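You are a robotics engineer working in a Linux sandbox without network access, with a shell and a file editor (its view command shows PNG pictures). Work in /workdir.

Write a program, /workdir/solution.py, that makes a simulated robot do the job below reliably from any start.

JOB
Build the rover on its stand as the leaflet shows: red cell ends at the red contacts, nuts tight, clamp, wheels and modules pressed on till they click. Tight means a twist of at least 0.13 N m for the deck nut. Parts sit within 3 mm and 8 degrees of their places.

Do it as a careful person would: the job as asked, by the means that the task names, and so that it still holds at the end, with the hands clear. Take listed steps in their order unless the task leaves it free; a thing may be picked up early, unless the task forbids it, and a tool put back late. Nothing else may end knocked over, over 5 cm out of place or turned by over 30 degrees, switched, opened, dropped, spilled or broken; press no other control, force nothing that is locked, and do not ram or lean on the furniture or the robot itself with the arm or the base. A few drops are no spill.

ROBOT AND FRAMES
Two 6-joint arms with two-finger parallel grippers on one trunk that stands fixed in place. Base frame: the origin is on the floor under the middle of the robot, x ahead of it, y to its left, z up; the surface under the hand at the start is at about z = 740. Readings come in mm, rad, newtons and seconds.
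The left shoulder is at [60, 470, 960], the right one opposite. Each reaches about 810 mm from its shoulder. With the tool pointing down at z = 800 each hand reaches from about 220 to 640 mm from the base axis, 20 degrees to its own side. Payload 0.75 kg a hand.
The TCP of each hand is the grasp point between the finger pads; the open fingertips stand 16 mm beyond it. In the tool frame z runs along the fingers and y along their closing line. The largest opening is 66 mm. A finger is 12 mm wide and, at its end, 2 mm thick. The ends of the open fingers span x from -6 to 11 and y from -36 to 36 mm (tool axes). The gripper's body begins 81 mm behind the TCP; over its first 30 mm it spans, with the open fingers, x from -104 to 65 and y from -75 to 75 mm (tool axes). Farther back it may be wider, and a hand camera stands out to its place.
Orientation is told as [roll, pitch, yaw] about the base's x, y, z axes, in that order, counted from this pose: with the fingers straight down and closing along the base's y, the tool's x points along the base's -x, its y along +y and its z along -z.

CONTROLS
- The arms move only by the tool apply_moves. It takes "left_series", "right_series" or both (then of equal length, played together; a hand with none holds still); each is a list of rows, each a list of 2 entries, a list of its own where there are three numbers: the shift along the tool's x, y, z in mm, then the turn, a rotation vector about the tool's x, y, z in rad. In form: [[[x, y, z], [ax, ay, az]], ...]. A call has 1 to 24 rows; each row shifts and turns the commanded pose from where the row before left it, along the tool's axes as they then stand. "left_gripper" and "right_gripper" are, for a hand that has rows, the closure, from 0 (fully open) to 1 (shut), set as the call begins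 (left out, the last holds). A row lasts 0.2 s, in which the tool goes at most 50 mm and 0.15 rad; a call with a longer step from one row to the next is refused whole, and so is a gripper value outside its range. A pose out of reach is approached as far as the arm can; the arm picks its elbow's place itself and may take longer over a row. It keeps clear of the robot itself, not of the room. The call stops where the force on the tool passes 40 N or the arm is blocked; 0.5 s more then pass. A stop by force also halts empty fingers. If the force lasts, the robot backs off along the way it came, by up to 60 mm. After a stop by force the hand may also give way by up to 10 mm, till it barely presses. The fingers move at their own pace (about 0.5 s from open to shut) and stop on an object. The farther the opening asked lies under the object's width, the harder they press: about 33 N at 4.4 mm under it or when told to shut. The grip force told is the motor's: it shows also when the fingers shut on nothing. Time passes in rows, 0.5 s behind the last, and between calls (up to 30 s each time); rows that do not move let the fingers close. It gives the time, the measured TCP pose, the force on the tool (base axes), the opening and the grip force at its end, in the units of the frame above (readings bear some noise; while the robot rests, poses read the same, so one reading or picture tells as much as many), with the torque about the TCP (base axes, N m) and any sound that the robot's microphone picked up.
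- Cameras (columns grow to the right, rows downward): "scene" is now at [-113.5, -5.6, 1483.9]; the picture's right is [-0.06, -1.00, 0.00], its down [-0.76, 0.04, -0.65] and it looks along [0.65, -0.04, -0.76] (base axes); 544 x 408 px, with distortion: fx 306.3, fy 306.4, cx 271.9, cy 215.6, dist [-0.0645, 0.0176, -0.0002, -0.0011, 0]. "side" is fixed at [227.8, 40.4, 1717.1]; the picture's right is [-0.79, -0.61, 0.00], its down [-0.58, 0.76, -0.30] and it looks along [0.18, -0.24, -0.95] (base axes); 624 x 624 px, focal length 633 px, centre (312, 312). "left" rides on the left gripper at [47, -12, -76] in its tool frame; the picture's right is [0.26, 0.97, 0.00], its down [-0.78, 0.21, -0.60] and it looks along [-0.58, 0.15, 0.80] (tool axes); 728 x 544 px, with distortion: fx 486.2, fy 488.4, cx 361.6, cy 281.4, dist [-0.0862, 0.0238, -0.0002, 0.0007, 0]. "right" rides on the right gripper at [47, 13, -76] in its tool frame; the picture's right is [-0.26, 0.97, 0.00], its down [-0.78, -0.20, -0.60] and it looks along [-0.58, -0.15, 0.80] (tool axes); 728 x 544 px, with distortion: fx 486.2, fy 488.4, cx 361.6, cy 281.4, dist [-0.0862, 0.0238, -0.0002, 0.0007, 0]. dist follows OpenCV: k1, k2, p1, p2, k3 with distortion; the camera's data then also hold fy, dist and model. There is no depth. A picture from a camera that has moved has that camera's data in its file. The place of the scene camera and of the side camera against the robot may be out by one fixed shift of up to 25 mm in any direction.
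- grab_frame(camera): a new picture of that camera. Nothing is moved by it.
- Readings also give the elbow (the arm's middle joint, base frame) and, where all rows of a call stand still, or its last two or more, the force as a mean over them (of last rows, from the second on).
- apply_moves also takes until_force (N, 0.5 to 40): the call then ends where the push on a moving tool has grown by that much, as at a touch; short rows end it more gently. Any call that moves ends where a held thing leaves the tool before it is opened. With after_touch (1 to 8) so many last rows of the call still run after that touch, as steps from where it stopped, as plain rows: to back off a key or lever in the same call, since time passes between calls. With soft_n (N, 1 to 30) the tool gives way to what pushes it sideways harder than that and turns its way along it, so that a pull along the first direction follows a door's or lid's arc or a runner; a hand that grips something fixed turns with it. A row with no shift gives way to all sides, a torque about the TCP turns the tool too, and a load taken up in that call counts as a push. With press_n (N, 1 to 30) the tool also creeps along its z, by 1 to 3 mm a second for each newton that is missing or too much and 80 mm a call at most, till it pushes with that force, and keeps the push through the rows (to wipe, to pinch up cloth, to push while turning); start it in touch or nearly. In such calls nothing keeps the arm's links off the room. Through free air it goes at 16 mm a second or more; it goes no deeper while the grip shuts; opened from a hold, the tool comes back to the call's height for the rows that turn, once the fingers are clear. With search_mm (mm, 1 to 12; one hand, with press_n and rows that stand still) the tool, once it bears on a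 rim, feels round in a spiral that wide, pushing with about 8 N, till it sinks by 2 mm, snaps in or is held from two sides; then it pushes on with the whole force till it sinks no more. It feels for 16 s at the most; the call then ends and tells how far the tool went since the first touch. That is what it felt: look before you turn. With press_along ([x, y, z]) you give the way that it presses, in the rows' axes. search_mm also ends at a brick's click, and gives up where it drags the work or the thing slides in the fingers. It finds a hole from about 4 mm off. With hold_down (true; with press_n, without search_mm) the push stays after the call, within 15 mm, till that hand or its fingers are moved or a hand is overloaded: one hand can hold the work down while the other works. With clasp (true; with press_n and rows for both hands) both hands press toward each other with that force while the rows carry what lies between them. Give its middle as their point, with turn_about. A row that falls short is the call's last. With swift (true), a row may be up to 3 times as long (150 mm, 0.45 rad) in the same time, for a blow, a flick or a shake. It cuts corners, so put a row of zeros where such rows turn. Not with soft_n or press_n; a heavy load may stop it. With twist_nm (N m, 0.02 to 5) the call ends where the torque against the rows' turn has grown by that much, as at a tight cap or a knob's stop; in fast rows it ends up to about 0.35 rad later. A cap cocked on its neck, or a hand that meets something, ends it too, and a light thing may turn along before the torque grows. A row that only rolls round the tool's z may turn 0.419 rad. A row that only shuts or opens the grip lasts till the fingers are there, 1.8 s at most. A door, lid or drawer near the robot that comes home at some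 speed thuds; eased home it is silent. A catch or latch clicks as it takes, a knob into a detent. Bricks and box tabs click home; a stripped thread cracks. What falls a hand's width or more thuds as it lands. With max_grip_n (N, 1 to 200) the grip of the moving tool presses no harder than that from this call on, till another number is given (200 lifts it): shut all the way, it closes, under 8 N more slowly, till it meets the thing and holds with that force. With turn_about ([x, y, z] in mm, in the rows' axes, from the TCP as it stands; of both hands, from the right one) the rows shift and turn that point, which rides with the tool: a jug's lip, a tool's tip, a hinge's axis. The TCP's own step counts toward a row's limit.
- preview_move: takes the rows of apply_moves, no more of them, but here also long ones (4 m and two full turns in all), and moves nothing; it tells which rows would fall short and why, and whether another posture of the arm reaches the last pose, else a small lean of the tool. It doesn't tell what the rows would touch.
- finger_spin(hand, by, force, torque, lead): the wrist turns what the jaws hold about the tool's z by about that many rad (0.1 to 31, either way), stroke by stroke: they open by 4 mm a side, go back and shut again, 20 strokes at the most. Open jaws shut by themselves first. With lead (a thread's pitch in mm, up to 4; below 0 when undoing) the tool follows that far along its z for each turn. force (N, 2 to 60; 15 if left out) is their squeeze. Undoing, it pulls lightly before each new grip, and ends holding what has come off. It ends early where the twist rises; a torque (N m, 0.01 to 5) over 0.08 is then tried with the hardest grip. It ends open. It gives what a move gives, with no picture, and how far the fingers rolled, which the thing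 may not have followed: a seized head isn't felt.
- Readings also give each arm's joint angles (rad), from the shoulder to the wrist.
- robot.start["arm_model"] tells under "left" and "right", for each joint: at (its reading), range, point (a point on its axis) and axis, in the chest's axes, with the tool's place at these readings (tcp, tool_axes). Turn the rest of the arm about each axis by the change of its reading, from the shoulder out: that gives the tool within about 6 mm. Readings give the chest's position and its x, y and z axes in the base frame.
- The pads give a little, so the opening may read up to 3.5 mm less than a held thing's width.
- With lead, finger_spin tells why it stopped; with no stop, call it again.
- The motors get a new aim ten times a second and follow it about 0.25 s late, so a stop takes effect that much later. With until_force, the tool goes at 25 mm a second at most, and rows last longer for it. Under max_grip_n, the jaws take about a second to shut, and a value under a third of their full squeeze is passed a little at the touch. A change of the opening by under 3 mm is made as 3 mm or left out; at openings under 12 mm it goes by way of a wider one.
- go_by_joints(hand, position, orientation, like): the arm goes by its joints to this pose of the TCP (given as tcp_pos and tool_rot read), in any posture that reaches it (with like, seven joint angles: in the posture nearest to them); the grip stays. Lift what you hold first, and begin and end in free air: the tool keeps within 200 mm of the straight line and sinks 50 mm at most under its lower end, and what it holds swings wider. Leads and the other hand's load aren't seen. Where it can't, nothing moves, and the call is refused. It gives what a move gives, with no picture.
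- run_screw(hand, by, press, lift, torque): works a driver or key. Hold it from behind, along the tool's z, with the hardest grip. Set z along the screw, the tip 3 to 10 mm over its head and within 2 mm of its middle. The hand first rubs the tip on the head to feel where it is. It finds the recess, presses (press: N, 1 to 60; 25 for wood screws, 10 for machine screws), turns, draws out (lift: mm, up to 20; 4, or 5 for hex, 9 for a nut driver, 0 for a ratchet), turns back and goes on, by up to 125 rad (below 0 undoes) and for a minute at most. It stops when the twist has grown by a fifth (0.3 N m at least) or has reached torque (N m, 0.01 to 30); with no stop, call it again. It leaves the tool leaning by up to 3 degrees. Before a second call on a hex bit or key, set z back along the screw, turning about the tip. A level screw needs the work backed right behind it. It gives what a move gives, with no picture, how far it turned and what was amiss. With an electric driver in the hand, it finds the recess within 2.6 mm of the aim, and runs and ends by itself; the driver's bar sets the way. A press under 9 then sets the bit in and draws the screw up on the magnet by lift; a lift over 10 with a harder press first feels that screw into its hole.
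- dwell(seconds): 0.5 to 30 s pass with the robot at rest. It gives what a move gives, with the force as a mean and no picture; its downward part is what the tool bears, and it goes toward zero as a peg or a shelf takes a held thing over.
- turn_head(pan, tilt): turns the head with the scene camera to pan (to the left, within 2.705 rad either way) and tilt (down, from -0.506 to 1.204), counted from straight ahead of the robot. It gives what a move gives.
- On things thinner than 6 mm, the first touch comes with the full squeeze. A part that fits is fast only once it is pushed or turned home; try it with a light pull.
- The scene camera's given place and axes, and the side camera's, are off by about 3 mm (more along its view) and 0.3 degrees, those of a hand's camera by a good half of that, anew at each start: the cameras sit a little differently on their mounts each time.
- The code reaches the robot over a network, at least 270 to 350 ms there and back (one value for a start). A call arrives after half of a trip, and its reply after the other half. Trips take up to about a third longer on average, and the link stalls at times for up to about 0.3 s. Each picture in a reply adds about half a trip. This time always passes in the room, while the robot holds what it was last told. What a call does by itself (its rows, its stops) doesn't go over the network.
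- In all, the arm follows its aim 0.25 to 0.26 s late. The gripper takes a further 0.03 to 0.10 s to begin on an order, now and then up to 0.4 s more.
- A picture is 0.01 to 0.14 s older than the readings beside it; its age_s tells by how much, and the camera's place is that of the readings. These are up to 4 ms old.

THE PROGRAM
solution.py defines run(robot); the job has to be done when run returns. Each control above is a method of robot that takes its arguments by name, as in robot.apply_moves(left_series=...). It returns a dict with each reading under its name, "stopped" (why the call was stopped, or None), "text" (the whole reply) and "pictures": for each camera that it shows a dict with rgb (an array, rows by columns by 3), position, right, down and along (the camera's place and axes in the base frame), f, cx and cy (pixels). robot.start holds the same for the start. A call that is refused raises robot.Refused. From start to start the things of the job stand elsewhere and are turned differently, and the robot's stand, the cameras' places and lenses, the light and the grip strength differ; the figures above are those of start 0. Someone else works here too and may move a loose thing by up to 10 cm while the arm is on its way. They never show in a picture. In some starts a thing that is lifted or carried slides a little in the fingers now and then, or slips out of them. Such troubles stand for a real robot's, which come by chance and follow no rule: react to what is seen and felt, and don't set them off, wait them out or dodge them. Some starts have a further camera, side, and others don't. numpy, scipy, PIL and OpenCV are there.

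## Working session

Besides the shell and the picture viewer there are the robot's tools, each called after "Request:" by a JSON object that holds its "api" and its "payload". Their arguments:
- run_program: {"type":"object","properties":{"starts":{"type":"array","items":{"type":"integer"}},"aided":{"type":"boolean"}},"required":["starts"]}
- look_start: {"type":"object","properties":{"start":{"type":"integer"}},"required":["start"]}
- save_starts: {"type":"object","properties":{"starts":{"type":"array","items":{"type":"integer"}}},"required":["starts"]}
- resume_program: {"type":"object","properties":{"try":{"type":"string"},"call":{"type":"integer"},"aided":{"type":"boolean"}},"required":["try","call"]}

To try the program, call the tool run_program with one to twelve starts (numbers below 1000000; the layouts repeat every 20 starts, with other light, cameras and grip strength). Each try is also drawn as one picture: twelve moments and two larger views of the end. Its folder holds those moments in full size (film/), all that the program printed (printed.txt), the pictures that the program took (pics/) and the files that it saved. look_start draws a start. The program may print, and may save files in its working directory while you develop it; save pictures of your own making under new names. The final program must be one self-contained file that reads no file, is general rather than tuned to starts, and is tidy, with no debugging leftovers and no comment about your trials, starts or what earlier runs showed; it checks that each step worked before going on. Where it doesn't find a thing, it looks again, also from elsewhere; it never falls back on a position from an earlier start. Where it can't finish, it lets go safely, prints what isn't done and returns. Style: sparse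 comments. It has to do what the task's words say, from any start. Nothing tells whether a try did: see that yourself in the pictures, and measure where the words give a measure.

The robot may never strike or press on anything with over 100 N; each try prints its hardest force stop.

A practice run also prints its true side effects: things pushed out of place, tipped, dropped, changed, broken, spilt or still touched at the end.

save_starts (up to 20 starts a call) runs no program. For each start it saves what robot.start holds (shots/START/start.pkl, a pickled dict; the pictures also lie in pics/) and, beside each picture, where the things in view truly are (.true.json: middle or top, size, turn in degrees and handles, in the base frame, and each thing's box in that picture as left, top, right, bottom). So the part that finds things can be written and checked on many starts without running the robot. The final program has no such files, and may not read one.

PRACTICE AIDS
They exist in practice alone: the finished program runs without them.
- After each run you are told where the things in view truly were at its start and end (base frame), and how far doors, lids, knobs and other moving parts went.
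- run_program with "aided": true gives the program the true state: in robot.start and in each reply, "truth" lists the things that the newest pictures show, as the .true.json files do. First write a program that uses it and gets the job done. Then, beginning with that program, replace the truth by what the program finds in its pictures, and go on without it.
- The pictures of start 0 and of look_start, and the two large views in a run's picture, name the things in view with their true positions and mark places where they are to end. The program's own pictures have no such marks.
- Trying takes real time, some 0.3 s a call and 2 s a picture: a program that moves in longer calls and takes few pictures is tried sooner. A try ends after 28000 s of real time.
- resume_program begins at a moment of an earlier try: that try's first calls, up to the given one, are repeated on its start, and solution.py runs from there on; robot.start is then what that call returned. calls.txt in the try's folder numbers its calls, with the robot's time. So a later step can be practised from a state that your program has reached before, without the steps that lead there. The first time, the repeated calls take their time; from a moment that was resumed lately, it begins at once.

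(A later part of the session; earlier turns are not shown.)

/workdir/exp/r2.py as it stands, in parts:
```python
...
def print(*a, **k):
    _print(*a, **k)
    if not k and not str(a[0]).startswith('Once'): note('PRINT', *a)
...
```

```bash
cd /workdir && df -h . | tail -1 && cmp solution.py final_v1.py && echo same && ls runs | tail -14 && ls runs/038_start600 runs/038_start600/film
```

```text
/dev/vda        252G   47G   35G  58% /
same
037_start523
037_start530
038_start600
038_start601
038_start602
038_start603
038_start604
038_start605
038_start606
038_start607
038_start608
038_start609
038_start610
038_start611
runs/038_start600:
calls.txt
film
film.png
pics
printed.txt
solution.py

runs/038_start600/film:
00_0s.png
01_45s.png
02_126s.png
03_277s.png
04_426s.png
05_650s.png
06_894s.png
07_1109s.png
08_1369s.png
09_1872s.png
10_2306s.png
11_2790s.png
```

```bash
cd /workdir && python3 -c "
from PIL import Image
import glob
for s in (600,601): 
    im=Image.open(f'runs/038_start{s}/film.png'); print(im.size)
    for f in sorted(glob.glob(f'runs/038_start{s}/film/*'))[-1:]:
        print(f, Image.open(f).size)
"; tail -3 runs/038_start600/printed.txt; ls runs/038_start600/pics | tail -5
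```

```text
(1280, 1000)
runs/038_start600/film/11_2790s.png (640, 400)
(1280, 1000)
runs/038_start601/film/11_2908s.png (640, 400)
Once more: the nut was not where it should be.
The rover is built.
988_right.png
990_right.json
990_right.png
999_right.json
999_right.png
```

View /workdir/runs/038_start600/film.png

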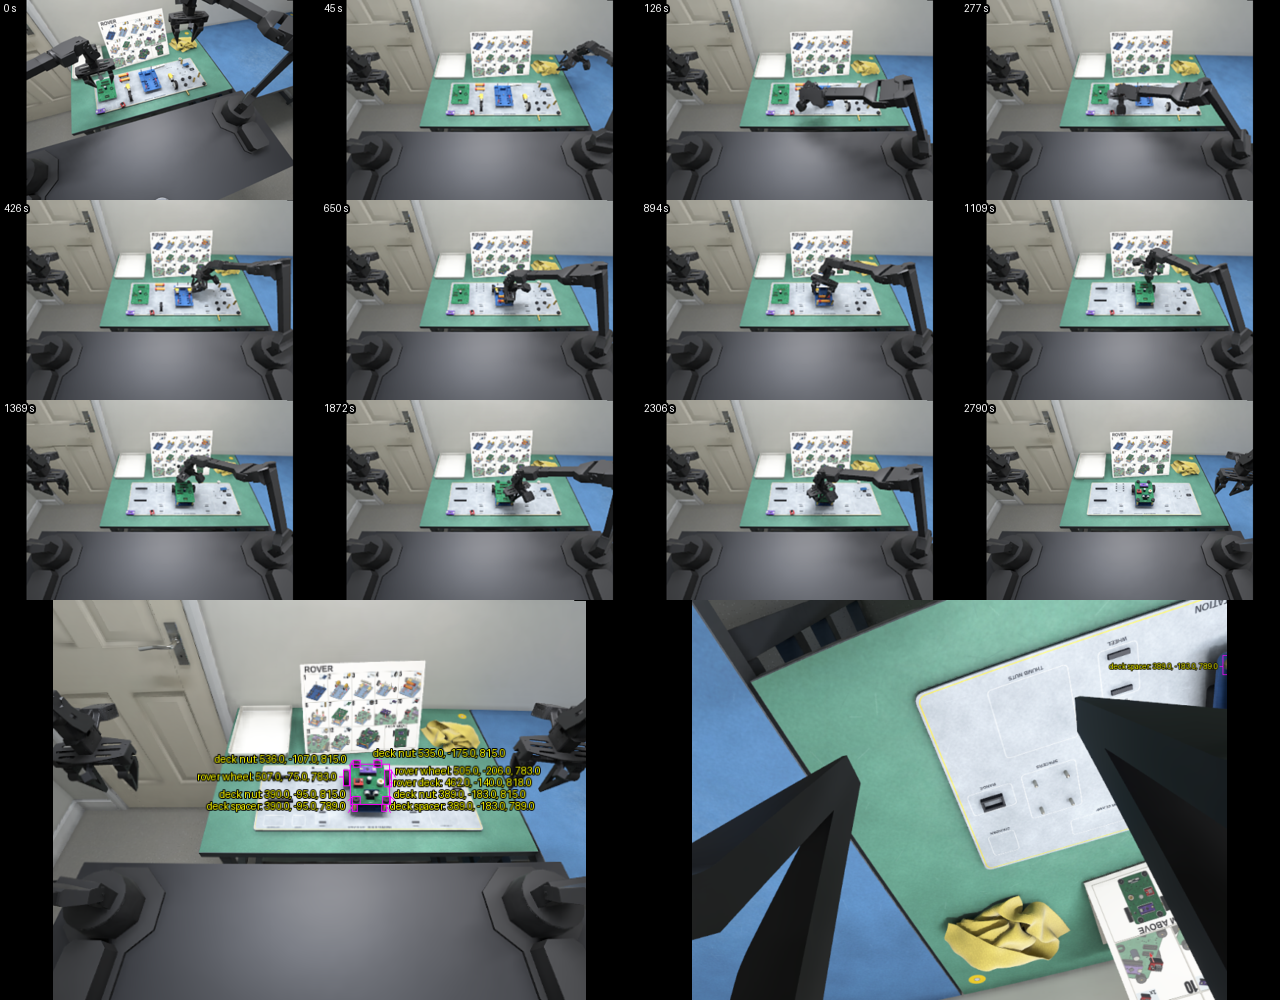

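```bash
cd /workdir && for s in 600 601 602 603 604 605 606 607 608 609 610 611; do echo -n "$s: "; ls runs/038_start$s/pics | grep png | sort -n | tail -5 | tr '\n' ' '; echo; done; tail -12 runs/038_start600/calls.txt; cat mont.py | head -40
```

```text
600: 1437_right.png 1439_right.png 1450_right.png 1453_right.png 1467_right.png 
601: 1506_right.png 1508_right.png 1519_right.png 1522_right.png 1537_right.png 
602: 1442_right.png 1444_right.png 1453_right.png 1456_right.png 1475_right.png 
603: 1460_left.png 1462_left.png 1475_left.png 1478_left.png 1499_left.png 
604: 1377_right.png 1379_right.png 1389_right.png 1392_right.png 1406_right.png 
605: 1477_right.png 1489_right.png 1492_right.png 1503_right.png 1520_right.png 
606: 1428_right.png 1430_right.png 1441_right.png 1444_right.png 1460_right.png 
607: 1356_right.png 1368_right.png 1371_right.png 1382_right.png 1395_right.png 
608: 1432_right.png 1434_right.png 1445_right.png 1448_right.png 1464_right.png 
609: 1243_right.png 1245_right.png 1255_right.png 1258_right.png 1277_right.png 
610: 1722_right.png 1724_left.png 1732_right.png 1796_right.png 1801_left.png 
611: 1256_right.png 1258_right.png 1260_right.png 1262_right.png 1264_right.png 
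1388 2774.3 s apply_moves
1389 2775.3 s apply_moves
1390 2776.8 s apply_moves
1391 2778.0 s apply_moves
1392 2779.5 s apply_moves
1393 2781.1 s apply_moves
1394 2783.2 s apply_moves
1395 2784.4 s apply_moves
1396 2785.5 s apply_moves
1397 2785.8 s grab_frame
1398 2787.2 s go_by_joints
1399 2790.3 s apply_moves
import sys, cv2, numpy as np
def mont(files, out, cols=2, scale=1.0, rot=False, label=True):
    ims=[]
    for f in files:
        im=cv2.imread(f) if isinstance(f,str) else f
        if rot: im=cv2.rotate(im,cv2.ROTATE_180)
        if scale!=1: im=cv2.resize(im,None,fx=scale,fy=scale,interpolation=cv2.INTER_AREA if scale<1 else cv2.INTER_CUBIC)
        im=np.ascontiguousarray(im)
        if label and isinstance(f,str): cv2.putText(im,f.split('/')[-1][:-4],(4,14),0,.5,(0,255,255),1)
        ims.append(im)
    h=max(i.shape[0] for i in ims); w=max(i.shape[1] for i in ims)
    rows=(len(ims)+cols-1)//cols
    M=np.zeros((rows*h,cols*w,3),np.uint8)
    for k,im in enumerate(ims): M[(k//cols)*h:(k//cols)*h+im.shape[0],(k%cols)*w:(k%cols)*w+im.shape[1]]=im
    cv2.imwrite(out,M)
if __name__=='__main__':
    import argparse
    a=argparse.ArgumentParser(); a.add_argument('files',nargs='+'); a.add_argument('-o',default='tmp/m.png'); a.add_argument('-c',type=int,default=2); a.add_argument('-s',type=float,default=1); a.add_argument('-r',action='store_true')
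    a=a.parse_args(); mont(a.files,a.o,a.c,a.s,a.r)
```

```bash
cd /workdir && wc -l src/*.py && cat src/k_run.py
```

```text
   138 src/a_geom.py
   153 src/b_shape.py
   243 src/c_vision.py
   247 src/d_arm.py
   173 src/e_kit.py
   325 src/f_world.py
   280 src/g_plan.py
   219 src/h_bench.py
   299 src/i_work.py
   462 src/j_build.py
    12 src/k_run.py
  2551 total


def run(robot):
    builder = Builder(Rig(robot))
    try:
        builder.build()
    except Trouble as why:
        print(f'Giving up: {why}.')
    finally:
        builder.finish()
    left = [seat.kind.name for seat in builder.seats if not seat.done]
    print('Not fitted: ' + ', '.join(left) + '.' if left else 'The rover is built.')
```

```bash
cd /workdir && fs=""; for s in 600 601 602 603 604 605 606 607 608 609 610; do f=$(ls runs/038_start$s/pics | grep png | sort -n | tail -1); fs="$fs runs/038_start$s/pics/$f"; done; python3 mont.py $fs -c 3 -s 0.7 -o tmp/m.png
```

```text
(no output)
```

View /workdir/tmp/m.png

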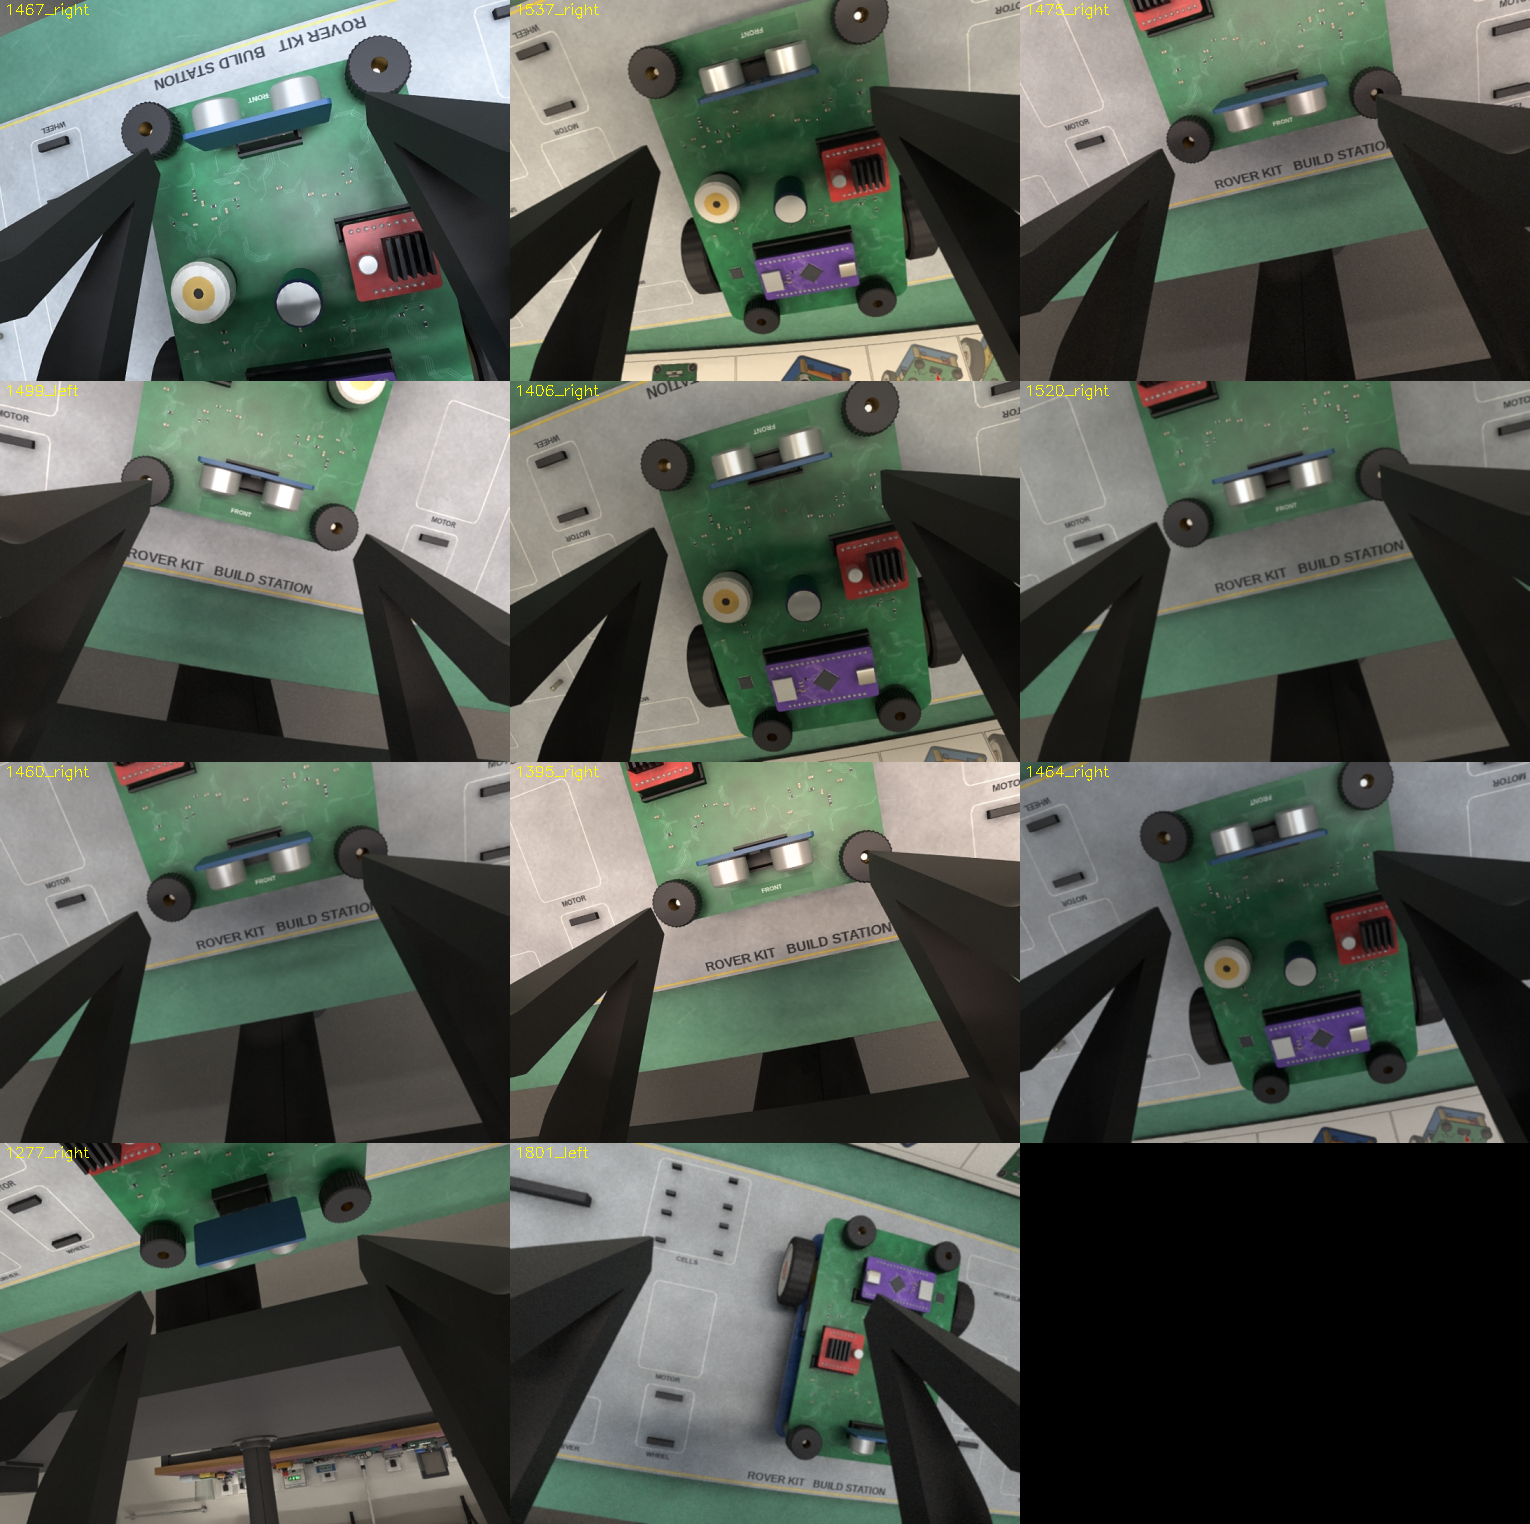

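```bash
cd /workdir && cat src/j_build.py
```

```text
# ---------------------------------------------------------------- fitting parts

class Fitter(Handler):
    """Puts parts into their seats."""

    def __init__(self, rig):
        super().__init__(rig)
        self.planned, self.heard = ORIGIN, 0

    def goal(self, seat):
        return (seat.host.part if seat.host else self.chassis).T @ shifted(seat.T, seat.proud * EZ)

    def sense(self, hand, seat):
        """One look at a seat and at the held part."""
        view = self.look(hand)
        if view.amiss:
            raise Stopped('the rover is not seen on its stand')
        if seat.mark and not seat.part:
            goal, others = self.goal(seat), self.bodies(self.chassis, seat.host and seat.host.part)
            fit = Fit(seat.mark, goal, world_spread(goal, [.5, .5, .1], .001), [view], others, worth=40)
            note('mark', fit.count, '%.2f' % fit.share, fit.T[:3, 3] - goal[:3, 3])
            if fit.count > 12 and fit.share > .3:
                seat.T = seat.T @ pose(change(goal, fit.T)[:3])
        if seat.kind is NUT and not seat.part:
            off, contrast = bright_spot(view, self.goal(seat)[:3, 3] * [1, 1, 0] + STUD_TOP * EZ, 1.5, 3.3)
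            view.stud_seen = contrast > (.55 if hand.load else .3)
            note('spot', '%.2f' % contrast, off)
            seat.T = seat.T @ pose(off * view.stud_seen)
        if hand.load:
            self.feel_load(hand, view)
        return view

    def over(self, hand, seat, height, aside=0.):
        """The tool pose that holds the part over its seat."""
        goal = seat.kind.nearest(self.goal(seat), self.planned)
        return shifted(goal, seat.way * height + aside) @ inv(hand.grip)

    def tip(self, hand, seat):
        """The held part's tip in the tool's frame, its height over its place, and how far aside it is."""
        goal = seat.kind.nearest(self.goal(seat), hand.held)
        tip = -seat.tip * seat.way @ goal[:3, :3]
        off = apply(hand.held, tip) - apply(goal, tip)
        return apply(hand.grip, tip), off @ seat.way, off - seat.way * (off @ seat.way)

    def line_up(self, hand, seat, height, aside=0., free=True, force=0 * EZ):
        size = seat.kind.size
        self.steer(hand, self.over(hand, seat, height, aside), self.tip(hand, seat)[0], seat.way,
                   (.6 * size, 3 if seat.kind.round else size), free, force)
        note('  to %.1f' % height, '%.1f' % norm(force), '%.2f' % self.tip(hand, seat)[1], self.tip(hand, seat)[2], hand.arm.force)
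        return self.tip(hand, seat)[1]

    def resistance(self, hand, seat):
        return hand.base[:3, :3] @ hand.arm.force @ seat.way

    def rub(self, hand, seat, height, k, push):
        """Pushes the held part on toward a height, at the k-th point of a spiral round its place."""
        u = unit(np.cross(seat.way, EX))
        aside = (u * np.cos(2.4 * k) + np.cross(seat.way, u) * np.sin(2.4 * k)) * .45 * np.sqrt(k)
        force = unit(aside - self.tip(hand, seat)[2]) * min(k / 2, 1.5) - seat.way * push
        return self.line_up(hand, seat, height, aside, False, force)

    def enter(self, hand, seat):
        """Brings the held part past the rims of its seat, feeling round where it lands on one."""
        for over in (4, 1.7, -.5, -3):
            height = self.line_up(hand, seat, max(seat.entry + over, -.3), free=over > 1)
            if height > seat.entry + max(over, 1) + 2.5 and self.resistance(hand, seat) > 5:
                return False
        k = 0
        for _ in range(26):
            if height < seat.inside or k > 17:
                break
            target = min(height, seat.entry + 1.5) - (1.5 if k else 2)
            before, height = height, self.rub(hand, seat, target, k, min(k / 2, 1.5))
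            if before - height < .9:
                k += 1
                if k % 6 == 0:
                    self.sense(hand, seat)
                    height = self.tip(hand, seat)[1]
        return height < seat.inside

    def land_nut(self, hand, seat):
        """Lowers a nut over the tip of its stud, till the tip shows in its hole or rubbing sinks it no farther."""
        for height in (5.5, 3.2, 3.2, 3.2):
            if self.line_up(hand, seat, height) < 4.3 and norm(self.tip(hand, seat)[2]) < .7:
                break
        height, k = self.line_up(hand, seat, .8, free=False), 0
        for _ in range(18):
            push = 1.5 * (self.resistance(hand, seat) < 4)
            before, height = height, self.rub(hand, seat, max(min(height, 1.5) - 1.2, -2.2), k, push)
            if before - height < .4:
                k += 1
                seen = height < 1.2 and k % 2 and self.sense(hand, seat).stud_seen
                _, height, aside = self.tip(hand, seat)
                if seen and height < .9 and norm(aside) < 1.6 or k > 7 and height < .4:
                    note('seated', seen, self.tip(hand, seat)[1:], hand.arm.force)
                    return True
        return False

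    def latched(self):
        return self.rig.catches[self.heard:][-1:] == [1]

    def home(self, hand, seat, slack):
        return self.latched() if seat.clicks else seat.kind is not NUT and self.tip(hand, seat)[1] < slack

    def drive(self, hand, seat):
        """Pushes an entered part on, harder and harder, till it is home or goes no farther."""
        _, height, aside = self.tip(hand, seat)
        force, push = 0., seat.slant - seat.way
        if height > 14:
            self.glide(hand, self.over(hand, seat, 7), 6., False)
            height = self.tip(hand, seat)[1]
        while force < 2 * seat.push and height > -7 and norm(self.tip(hand, seat)[2]) < 5:
            if self.home(hand, seat, .8) or force and self.resistance(hand, seat) > seat.push:
                break
            before, advance = height, np.clip(height + .3, 1, 3)
            try:
                height = self.line_up(hand, seat, height - advance, aside / 2, False, force * push)
            except Stopped:
                break
            if before - height < .3 * advance or height < 0:
                force += max(1.5, seat.push / 7)
        hand.arm.ease(5 * self.latched() * push @ hand.base[:3, :3])
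        if not self.latched():
            self.sense(hand, seat)
        note('seated', self.latched(), self.tip(hand, seat)[1:], hand.arm.force)
        return self.home(hand, seat, 1.7)

    def withdraw(self, hand, seat, height):
        """Draws the held part back, by 3 mm at least, to a height over where it may first touch."""
        distance = max(seat.entry + height - self.tip(hand, seat)[1], 3)
        self.glide(hand, shifted(hand.tool(), seat.way * distance), 6., False)
        if hand.arm.astray and height > 5:
            hand.arm.resume()

    def settle_in(self, hand, seat, slack):
        if seat.kind is NUT:
            return self.land_nut(hand, seat)
        for _ in range(2 * self.enter(hand, seat)):
            if self.tip(hand, seat)[1] < seat.inside + 2 and self.drive(hand, seat):
                return True
        return self.home(hand, seat, slack) or self.tip(hand, seat)[1] < seat.inside

    def insert(self, hand, seat):
        """Puts the held part into its seat, trying anew while it lands on a rim; False if it is still out."""
        nut, width = seat.kind is NUT, hand.pinch[1]
        for k in range(3):
            if nut or not k:
                self.go(hand, self.over(hand, seat, seat.entry + 24) @ pose([-12 * nut, 0, 0]), 35.)
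                self.sense(hand, seat)
                tool = self.over(hand, seat, 0)[None]
                if strain(hand, tool, -.02)[0] == np.inf or crowding(self.relief(), tool, width, width)[0] > 3:
                    note('awkward', strain(hand, tool, -.02), crowding(self.relief(), tool, width, width))
                    return False
                self.glide(hand, self.over(hand, seat, seat.entry + 10))
                self.line_up(hand, seat, seat.entry + 6.5)
            self.sense(hand, seat)
            if self.settle_in(hand, seat, 2.5 * (k == 2)):
                return True
            self.withdraw(hand, seat, 18 if k == 2 or nut else 6.5)
        return False

    def leave(self, hand, seat):
        """Lets go of a part in its seat; tells whether it is home."""
        seat.part, hand.load.seat = hand.load, seat
        self.release(hand)
        height = self.recheck(hand, seat)
        return self.latched() if seat.clicks else height < 2.2 and seat.kind is not NUT

    def press(self, seat):
        """Presses a part that lies in its seat on."""
        hand, g = self.hold_in_place(seat.part, 20 * seat.way)
        self.planned = seat.part.T
        self.take_up(hand, seat.part, g)
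        self.drive(hand, seat)
        return self.leave(hand, seat)

    def inspect(self, hand, seat):
        """How far a part that was let go stands out of its seat; None if it isn't seen in it."""
        view, kind, part = self.sense(hand, seat), seat.kind, seat.part
        goal = kind.nearest(self.goal(seat), part.T)
        others = self.finder.fixed + self.bodies(part)
        fits = [Fit(kind.shape, T, world_spread(T, shift, turn), [view], others)
                for T, shift, turn in ((goal, [.5, .5, .3], .01), (part.T, 2., .06))]
        note('inspect', *[(f.count, round(f.share, 2), change(goal, f.T) * [1, 1, 1, 1e3, 1e3, 1e3]) for f in fits])
        fit = fits[0 if self.latched() else int(fits[1].score > 1.3 * fits[0].score + 5)]
        part.T, height = fit.T, (fit.T - goal)[:3, 3] @ seat.way
        distance, turn = kind.off(fit.T, shifted(goal, seat.way * np.clip(height, 0, seat.inside)))
        return height if self.latched() or fit.share > .18 and distance < 2.5 and turn < .12 else None

    def recheck(self, hand, seat):
        """Inspects a seat, if need be from other sides too; empties it if its part is not seen in it."""
        part = seat.part
        for k in range(3):
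            if k:
                hand = self.turn_to(self.goal(seat)[:3, 3], 170, along=unit(rz(2.5 * k) @ [.35, 0, -1] - seat.way))
            if (height := self.inspect(hand, seat)) is not None:
                return height
        seat.empty()
        part.seat = None
        self.lose(part)

    def stroke(self, hand, tools, grip, pressed=0):
        """Turns a nut along the tool poses and goes back; tells the twist that the wrist has felt.

        Over the first few poses the nut may be pressed down, so that its thread takes.
        """
        arm, pad = hand.arm, (PAD_X, 0, 13)

        def stray(tool):
            return norm(apply(hand.tool(), pad) - apply(tool, pad))
        for _ in range(4):
            if stray(tools[0]) > 1.1:
                self.steer(hand, tools[0], pad)
        path = [hand.joints(T) for T in tools]
        if pressed:
            arm.open_to(0, 5, max_grip_n=grip)
        for tool in tools[1:1 + pressed]:
            self.steer(hand, shifted(tool, -.7 * EZ), pad, EZ, (10, 25), False, -2 * EZ)
            note('  pressed', apply(hand.tool(), pad) - apply(tool, pad), change(tool, hand.tool())[5], arm.force)
        arm.slide(path[1 + pressed:], 10., wait=5 * (not pressed), width=0, max_grip_n=grip)
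        for _ in range(3 * bool(pressed)):
            if stray(tools[-1]) > 2.2:
                note('  strayed', apply(hand.tool(), pad) - apply(tools[-1], pad))
                self.steer(hand, tools[-1], pad, free=False)
        twist, held = arm.torque[5] / tools[0][2, 2], stray(tools[-1]) < 6 and 18.5 < arm.width < 24
        note('stroke', len(tools) - 1, grip, apply(hand.tool(), pad) - apply(tools[-1], pad), 'twist %.3f w %.1f' % (twist, arm.width), arm.force)
        if not held:
            arm.open_to(34)
            raise Stopped('the fingers came off the nut')
        arm.slide(path[-2::-1], 10., wait=3, width=29)
        return twist

    def screw_down(self, seat):
        """Runs a nut down with a light grip. Then tightens it in short strokes, till a firm grip slips on it."""
        part = seat.part
        hand, tools = plan_stroke(self.hands, self.relief(part), self.goal(seat)[:3, 3] - seat.proud * EZ)
        note('stroke plan', hand.arm.name, len(tools), tools[0][:3, 2])
        self.use(hand)
        self.gauge(hand, seat, tools[[min(len(tools) - 1, 20), 0]])
        placed = pose(self.goal(seat)[:3, 3] - seat.proud * EZ) @ tools
        hand.arm.open_to(29, 1)
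        self.glide(hand, shifted(placed[0], (seat.proud + 7) * EZ))
        self.glide(hand, shifted(placed[0], seat.proud * EZ), 5.)
        while seat.proud > .25:
            heights = [h for h in seat.proud - LEAD * STRIDE * np.arange(len(tools)) if h > .2]
            path = [shifted(T, EZ * max(h - 1, 0)) for T, h in zip(placed, heights)]
            seat.idle.append(self.stroke(hand, path, 8, 7 * (len(seat.idle) < 3)))
            seat.proud, part.T = heights[-1], self.goal(seat)
        tight, twists = False, []
        while not tight and len(twists) < 30:
            grip = min(max(25, 17 + len(twists)), 32)
            twists.append(self.stroke(hand, placed[:5], grip) - min(np.median(seat.idle), .03))
            tight = len(twists) > 7 and sorted(twists)[-4] > TIGHT * 1.1
        seat.proud, part.T = 0., self.goal(seat)
        self.back_off(hand, 35)
        self.gauge(hand, seat, tools[[0, min(len(tools) - 1, 20)]])
        return tight and not seat.proud

    def gauge(self, hand, seat, tools):
        """Sees from two sides that a nut is on its stud, where it is, and whether it is as high as reckoned."""
        views = []
        hand.arm.open_to(WIDEST, 1)
        for tool in tools:
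            self.go(hand, pose(self.goal(seat)[:3, 3] + 30 * EZ) @ tool)
            views.append(self.look(hand))
        goal, others = self.goal(seat), self.finder.fixed + self.bodies(seat.part)
        fit = Fit(NUT.shape, goal, world_spread(goal, [1.2, 1.2, 2.5], .01), views, others)
        off = change(goal, fit.T)[:3]
        note('gauge', fit.count, '%.2f' % fit.share, fit.T[:3, 3] - goal[:3, 3])
        if fit.share < .2:
            self.recheck(hand, seat)
            raise Moved('the nut was not seen from there')
        seat.T = seat.T @ pose(off * [1, 1, 0])
        if abs(off[2]) > 1.4:
            seat.proud = float(np.clip(seat.proud + off[2] - .3, 0, THREAD))


# ---------------------------------------------------------------- the job

SPAN, LEFT_OFF = 675., 36.


class Builder(Fitter):
    def __init__(self, rig):
        super().__init__(rig)
        self.seats, self.stuck = seats(), False

    def see_face(self, wheel):
        """A wheel's hub can only be told from its cap in a view from the side."""
        centre, axis = wheel.T[:3, 3], wheel.T[:3, 2]
        if all(abs(unit(v.T[:3, 3] - centre) @ axis) < .5 or norm(v.T[:3, 3] - centre) > 260 for v in wheel.views):
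            view = self.look(self.turn_to(centre, 190, along=unit(-axis * np.sign(axis @ centre) - EZ)))
            if not self.review(wheel, view):
                self.lose(wheel, [view])

    def recover(self, seat):
        """Frees a hand that was stopped; puts back what it holds, or looks for what it has lost."""
        hand, part, self.stuck = self.active, self.active.load, False
        if part and not part.seat and hand.arm.width > hand.pinch[1] - 6:
            near = False
            if seat and seat.kind is part.kind:
                _, height, aside = self.tip(hand, seat)
                near = height < seat.entry + 10 and norm(aside) < 8
            if near and self.home(hand, seat, 2.5):
                seat.done = self.leave(hand, seat)
                return
            try:
                self.withdraw(hand, seat, 18) if near else self.glide(hand, shifted(hand.tool(), 25 * EZ), 8., False)
            except Stopped:
                print(f'The {part.kind.name} is caught.')
            else:
                return self.put_back(hand)
        if part:
            part.T, hand.load = hand.held, None
        hand.arm.open_to(max(hand.arm.width, 20) + 6)
        self.back_off(hand, 30)
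        if part and not part.seat:
            self.lose(part)

    def persist(self, step_, done, seat=None, tries=12):
        """Takes a step again and again, recovering from its troubles, till it is done."""
        self.shunned, self.heard = [], len(self.rig.catches)
        for _ in range(tries):
            try:
                if self.stuck:
                    self.recover(seat)
                if not done():
                    step_()
            except (Trouble, ValueError, cv2.error) as why:
                print(f'Once more: {why}.')
                note('TROUBLE', why, '' if isinstance(why, Trouble) else traceback.format_exc())
                self.stuck = isinstance(why, Stopped) or bool(self.active.load)
            if done() and not self.stuck:
                return True
        return False

    def choose(self, seat):
        """The nearest part that can be brought to a seat, and the plan for it. Clears the way if there is none."""
        goal, lift = self.goal(seat), seat.way * (seat.entry + 24)
        if all(p.seat for p in self.parts if p.kind is seat.kind):
            self.survey(seat.kind)
        loose = sorted([p for p in self.parts if not p.seat], key=lambda p: norm(p.T[:3, 3] - goal[:3, 3]))
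        spares = [p for p in loose if p.kind is seat.kind]
        if not spares:
            raise Trouble(f'no {seat.kind.name} is to be seen')
        for part in spares:
            if part.kind is WHEEL:
                self.see_face(part)
            if move := self.plan(part, goal, lift):
                return part, move
        for part, other in itertools.product(spares, loose):
            near = min(norm(other.T[:3, 3] - T[:3, 3]) for T in (part.T, goal)) < other.kind.size + 80
            if other is not part and near and self.plan(part, goal, lift, other):
                self.park(other)
                raise Moved(f'the {other.kind.name} was in the way')
        self.lose(spares[0])

    def bring(self, seat):
        """Moves a part one step on toward a seat; tells whether it is then home."""
        if seat.kind is NUT:
            self.sense(self.turn_to(self.goal(seat)[:3, 3], 140), seat)
        part, move = self.choose(seat)
        hand, self.planned = move.hand, move.end
        self.pick(part, move)
        if not move.final:
            self.set_down(hand, move.end)
        elif self.insert(hand, seat):
            return self.leave(hand, seat)
        else:
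            self.shunned.append(move.start @ grasps_of(part.kind).poses[move.grasp])
            self.put_back(hand)
        return False

    def advance(self, seat):
        seat.done = (self.bring if not seat.part else self.screw_down if seat.kind is NUT else self.press)(seat)

    def fill(self, seat):
        if not self.persist(lambda: self.advance(seat), lambda: seat.done, seat):
            raise Trouble(f'the {seat.kind.name} could not be fitted')
        note('DONE', seat.kind.name)
        if seat.kind is DECK:
            self.cover_chassis(seat)
        self.finder.ground = Relief([(MAT, ORIGIN)] + self.bodies(*[p for p in self.parts if not p.seat]))

    def cover_chassis(self, seat):
        """From now on the rover is followed by its deck."""
        deck = self.top = seat.part
        level = pose([*deck.T[:2, 3], seat.T[2, 3]], rz(heading(deck.T[:, 0])))
        self.shift_rover(level @ inv(self.goal(seat)))
        deck.T = level

    def audit(self):
        """While more catches were heard to let go than to take again, presses the clicked parts on once more."""
        clicked = [seat for seat in self.seats if seat.clicks and seat.done]
        for seat in clicked[::-1]:
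            self.persist(lambda: self.press(seat), lambda: sum(self.rig.catches) >= len(clicked), seat, 1)

    def overreach(self):
        """How far the station has to come nearer till the arms reach all over the chassis with ease."""
        far = np.array([(*at, 0) for at in STUDS[:2]] + [(60, 40, 0), (60, -40, 0)])
        for d in range(0, 100, 4):
            if np.min([norm((far - d * EX - hand.shoulder)[:, :2]) for hand in self.hands], 0).max() < SPAN - 10 * (d > 0):
                break
        return d

    def draw_near(self):
        """Clears the strip before the station and pulls it nearer."""
        for part in self.parts:
            P = apply(part.T, part.kind.shape.hull)
            if P[:, 0].min() < MAT_X[0] + 3 and np.abs(P[:, 1]).min() < MAT_Y + 15:
                return self.park(part)
        self.haul(self.overreach())

    def offset(self):
        """How far the ends of the station are from where they stood."""
        ends = np.array([(0, MAT_Y * side, 0) for side in BOTH])
        return norm(apply(self.active.drift(), ends) - ends).max()

    def prepare(self):
        self.begin()
        if self.overreach():
            self.persist(self.draw_near, lambda: not self.overreach())
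            self.parts = []
            self.survey()

    def build(self):
        """Fills the seats in order; one that has lost its part meanwhile is filled again."""
        self.prepare()
        for _ in range(len(self.seats) + 5):
            for seat in [seat for seat in self.seats if not seat.done][:1]:
                self.fill(seat)
                self.audit()

    def finish(self):
        """Lays down what is still held, puts the station back and takes the hands away."""
        if self.active:
            self.persist(lambda: None, lambda: True, tries=3)
        if all(hand.anchor for hand in self.hands) and self.active:
            self.persist(self.push_back, lambda: self.offset() < LEFT_OFF, tries=4)
        for hand in self.hands * 2:
            with suppress(Trouble):
                if norm(hand.tool()[:3, 3] - hand.tool(hand.idle)[:3, 3]) > 40:
                    self.rest(hand)


def seats():
    """The places of all parts, in the leaflet's order."""
    shaft = Shape(rod((0, 0), (-2.3, 9.5), 3, WHITE) + rod((0, 0), (8.2, 15.5), 4.9, YELLOW), bevel=.8)
    motors = [Seat(MOTOR, pose([44, 40 * s, 35.1], rx(PI * (s > 0))), 13, 11, 8, inside=3.) for s in BOTH]
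    clamp = Seat(CLAMP, pose([44.05, 0, 51.1]), 6.5, 5, 32)
    wheels = [Seat(WHEEL, pose([0, -25.5, 0], rx(-PI / 2)), 10.3, 8, 30, motor, shaft, s * EY, -.3 * EZ)
              for s, motor in zip(BOTH, motors)]
    cells = [Seat(CELL, pose([x, 0, 33.1], rx(-red * PI / 2)), 15, 9, 9) for x, red in CELL_SEATS.items()]
    spacers = [Seat(SPACER, pose([*at, 41.1]), 42.5, 17, 5, mark=Shape(stud((0, 0), 41.1))) for at in STUDS]
    deck = Seat(DECK, pose([0, 0, 60.5]), 8.2, 2, 8)
    nuts = [Seat(NUT, pose([*at, 68.9]), 1.5, 8, 3, inside=.9) for at in STUDS]
    modules = [Seat(kind, pose(at), entry, at[2], 32, deck, slant=.25 * EX * (kind is RANGE)) for kind, at, entry in (
        (CONTROLLER, (43, 0, 13.5), 4.4), (DRIVER, (-9, 33, 13.5), 4.4), (SOUNDER, (-9, -34, 11.5), 5),
        (RANGE, (-57.6, 0, 25), 5.9))]
    return [*motors, clamp, *wheels, *cells, *spacers, deck, *nuts, *modules]
```

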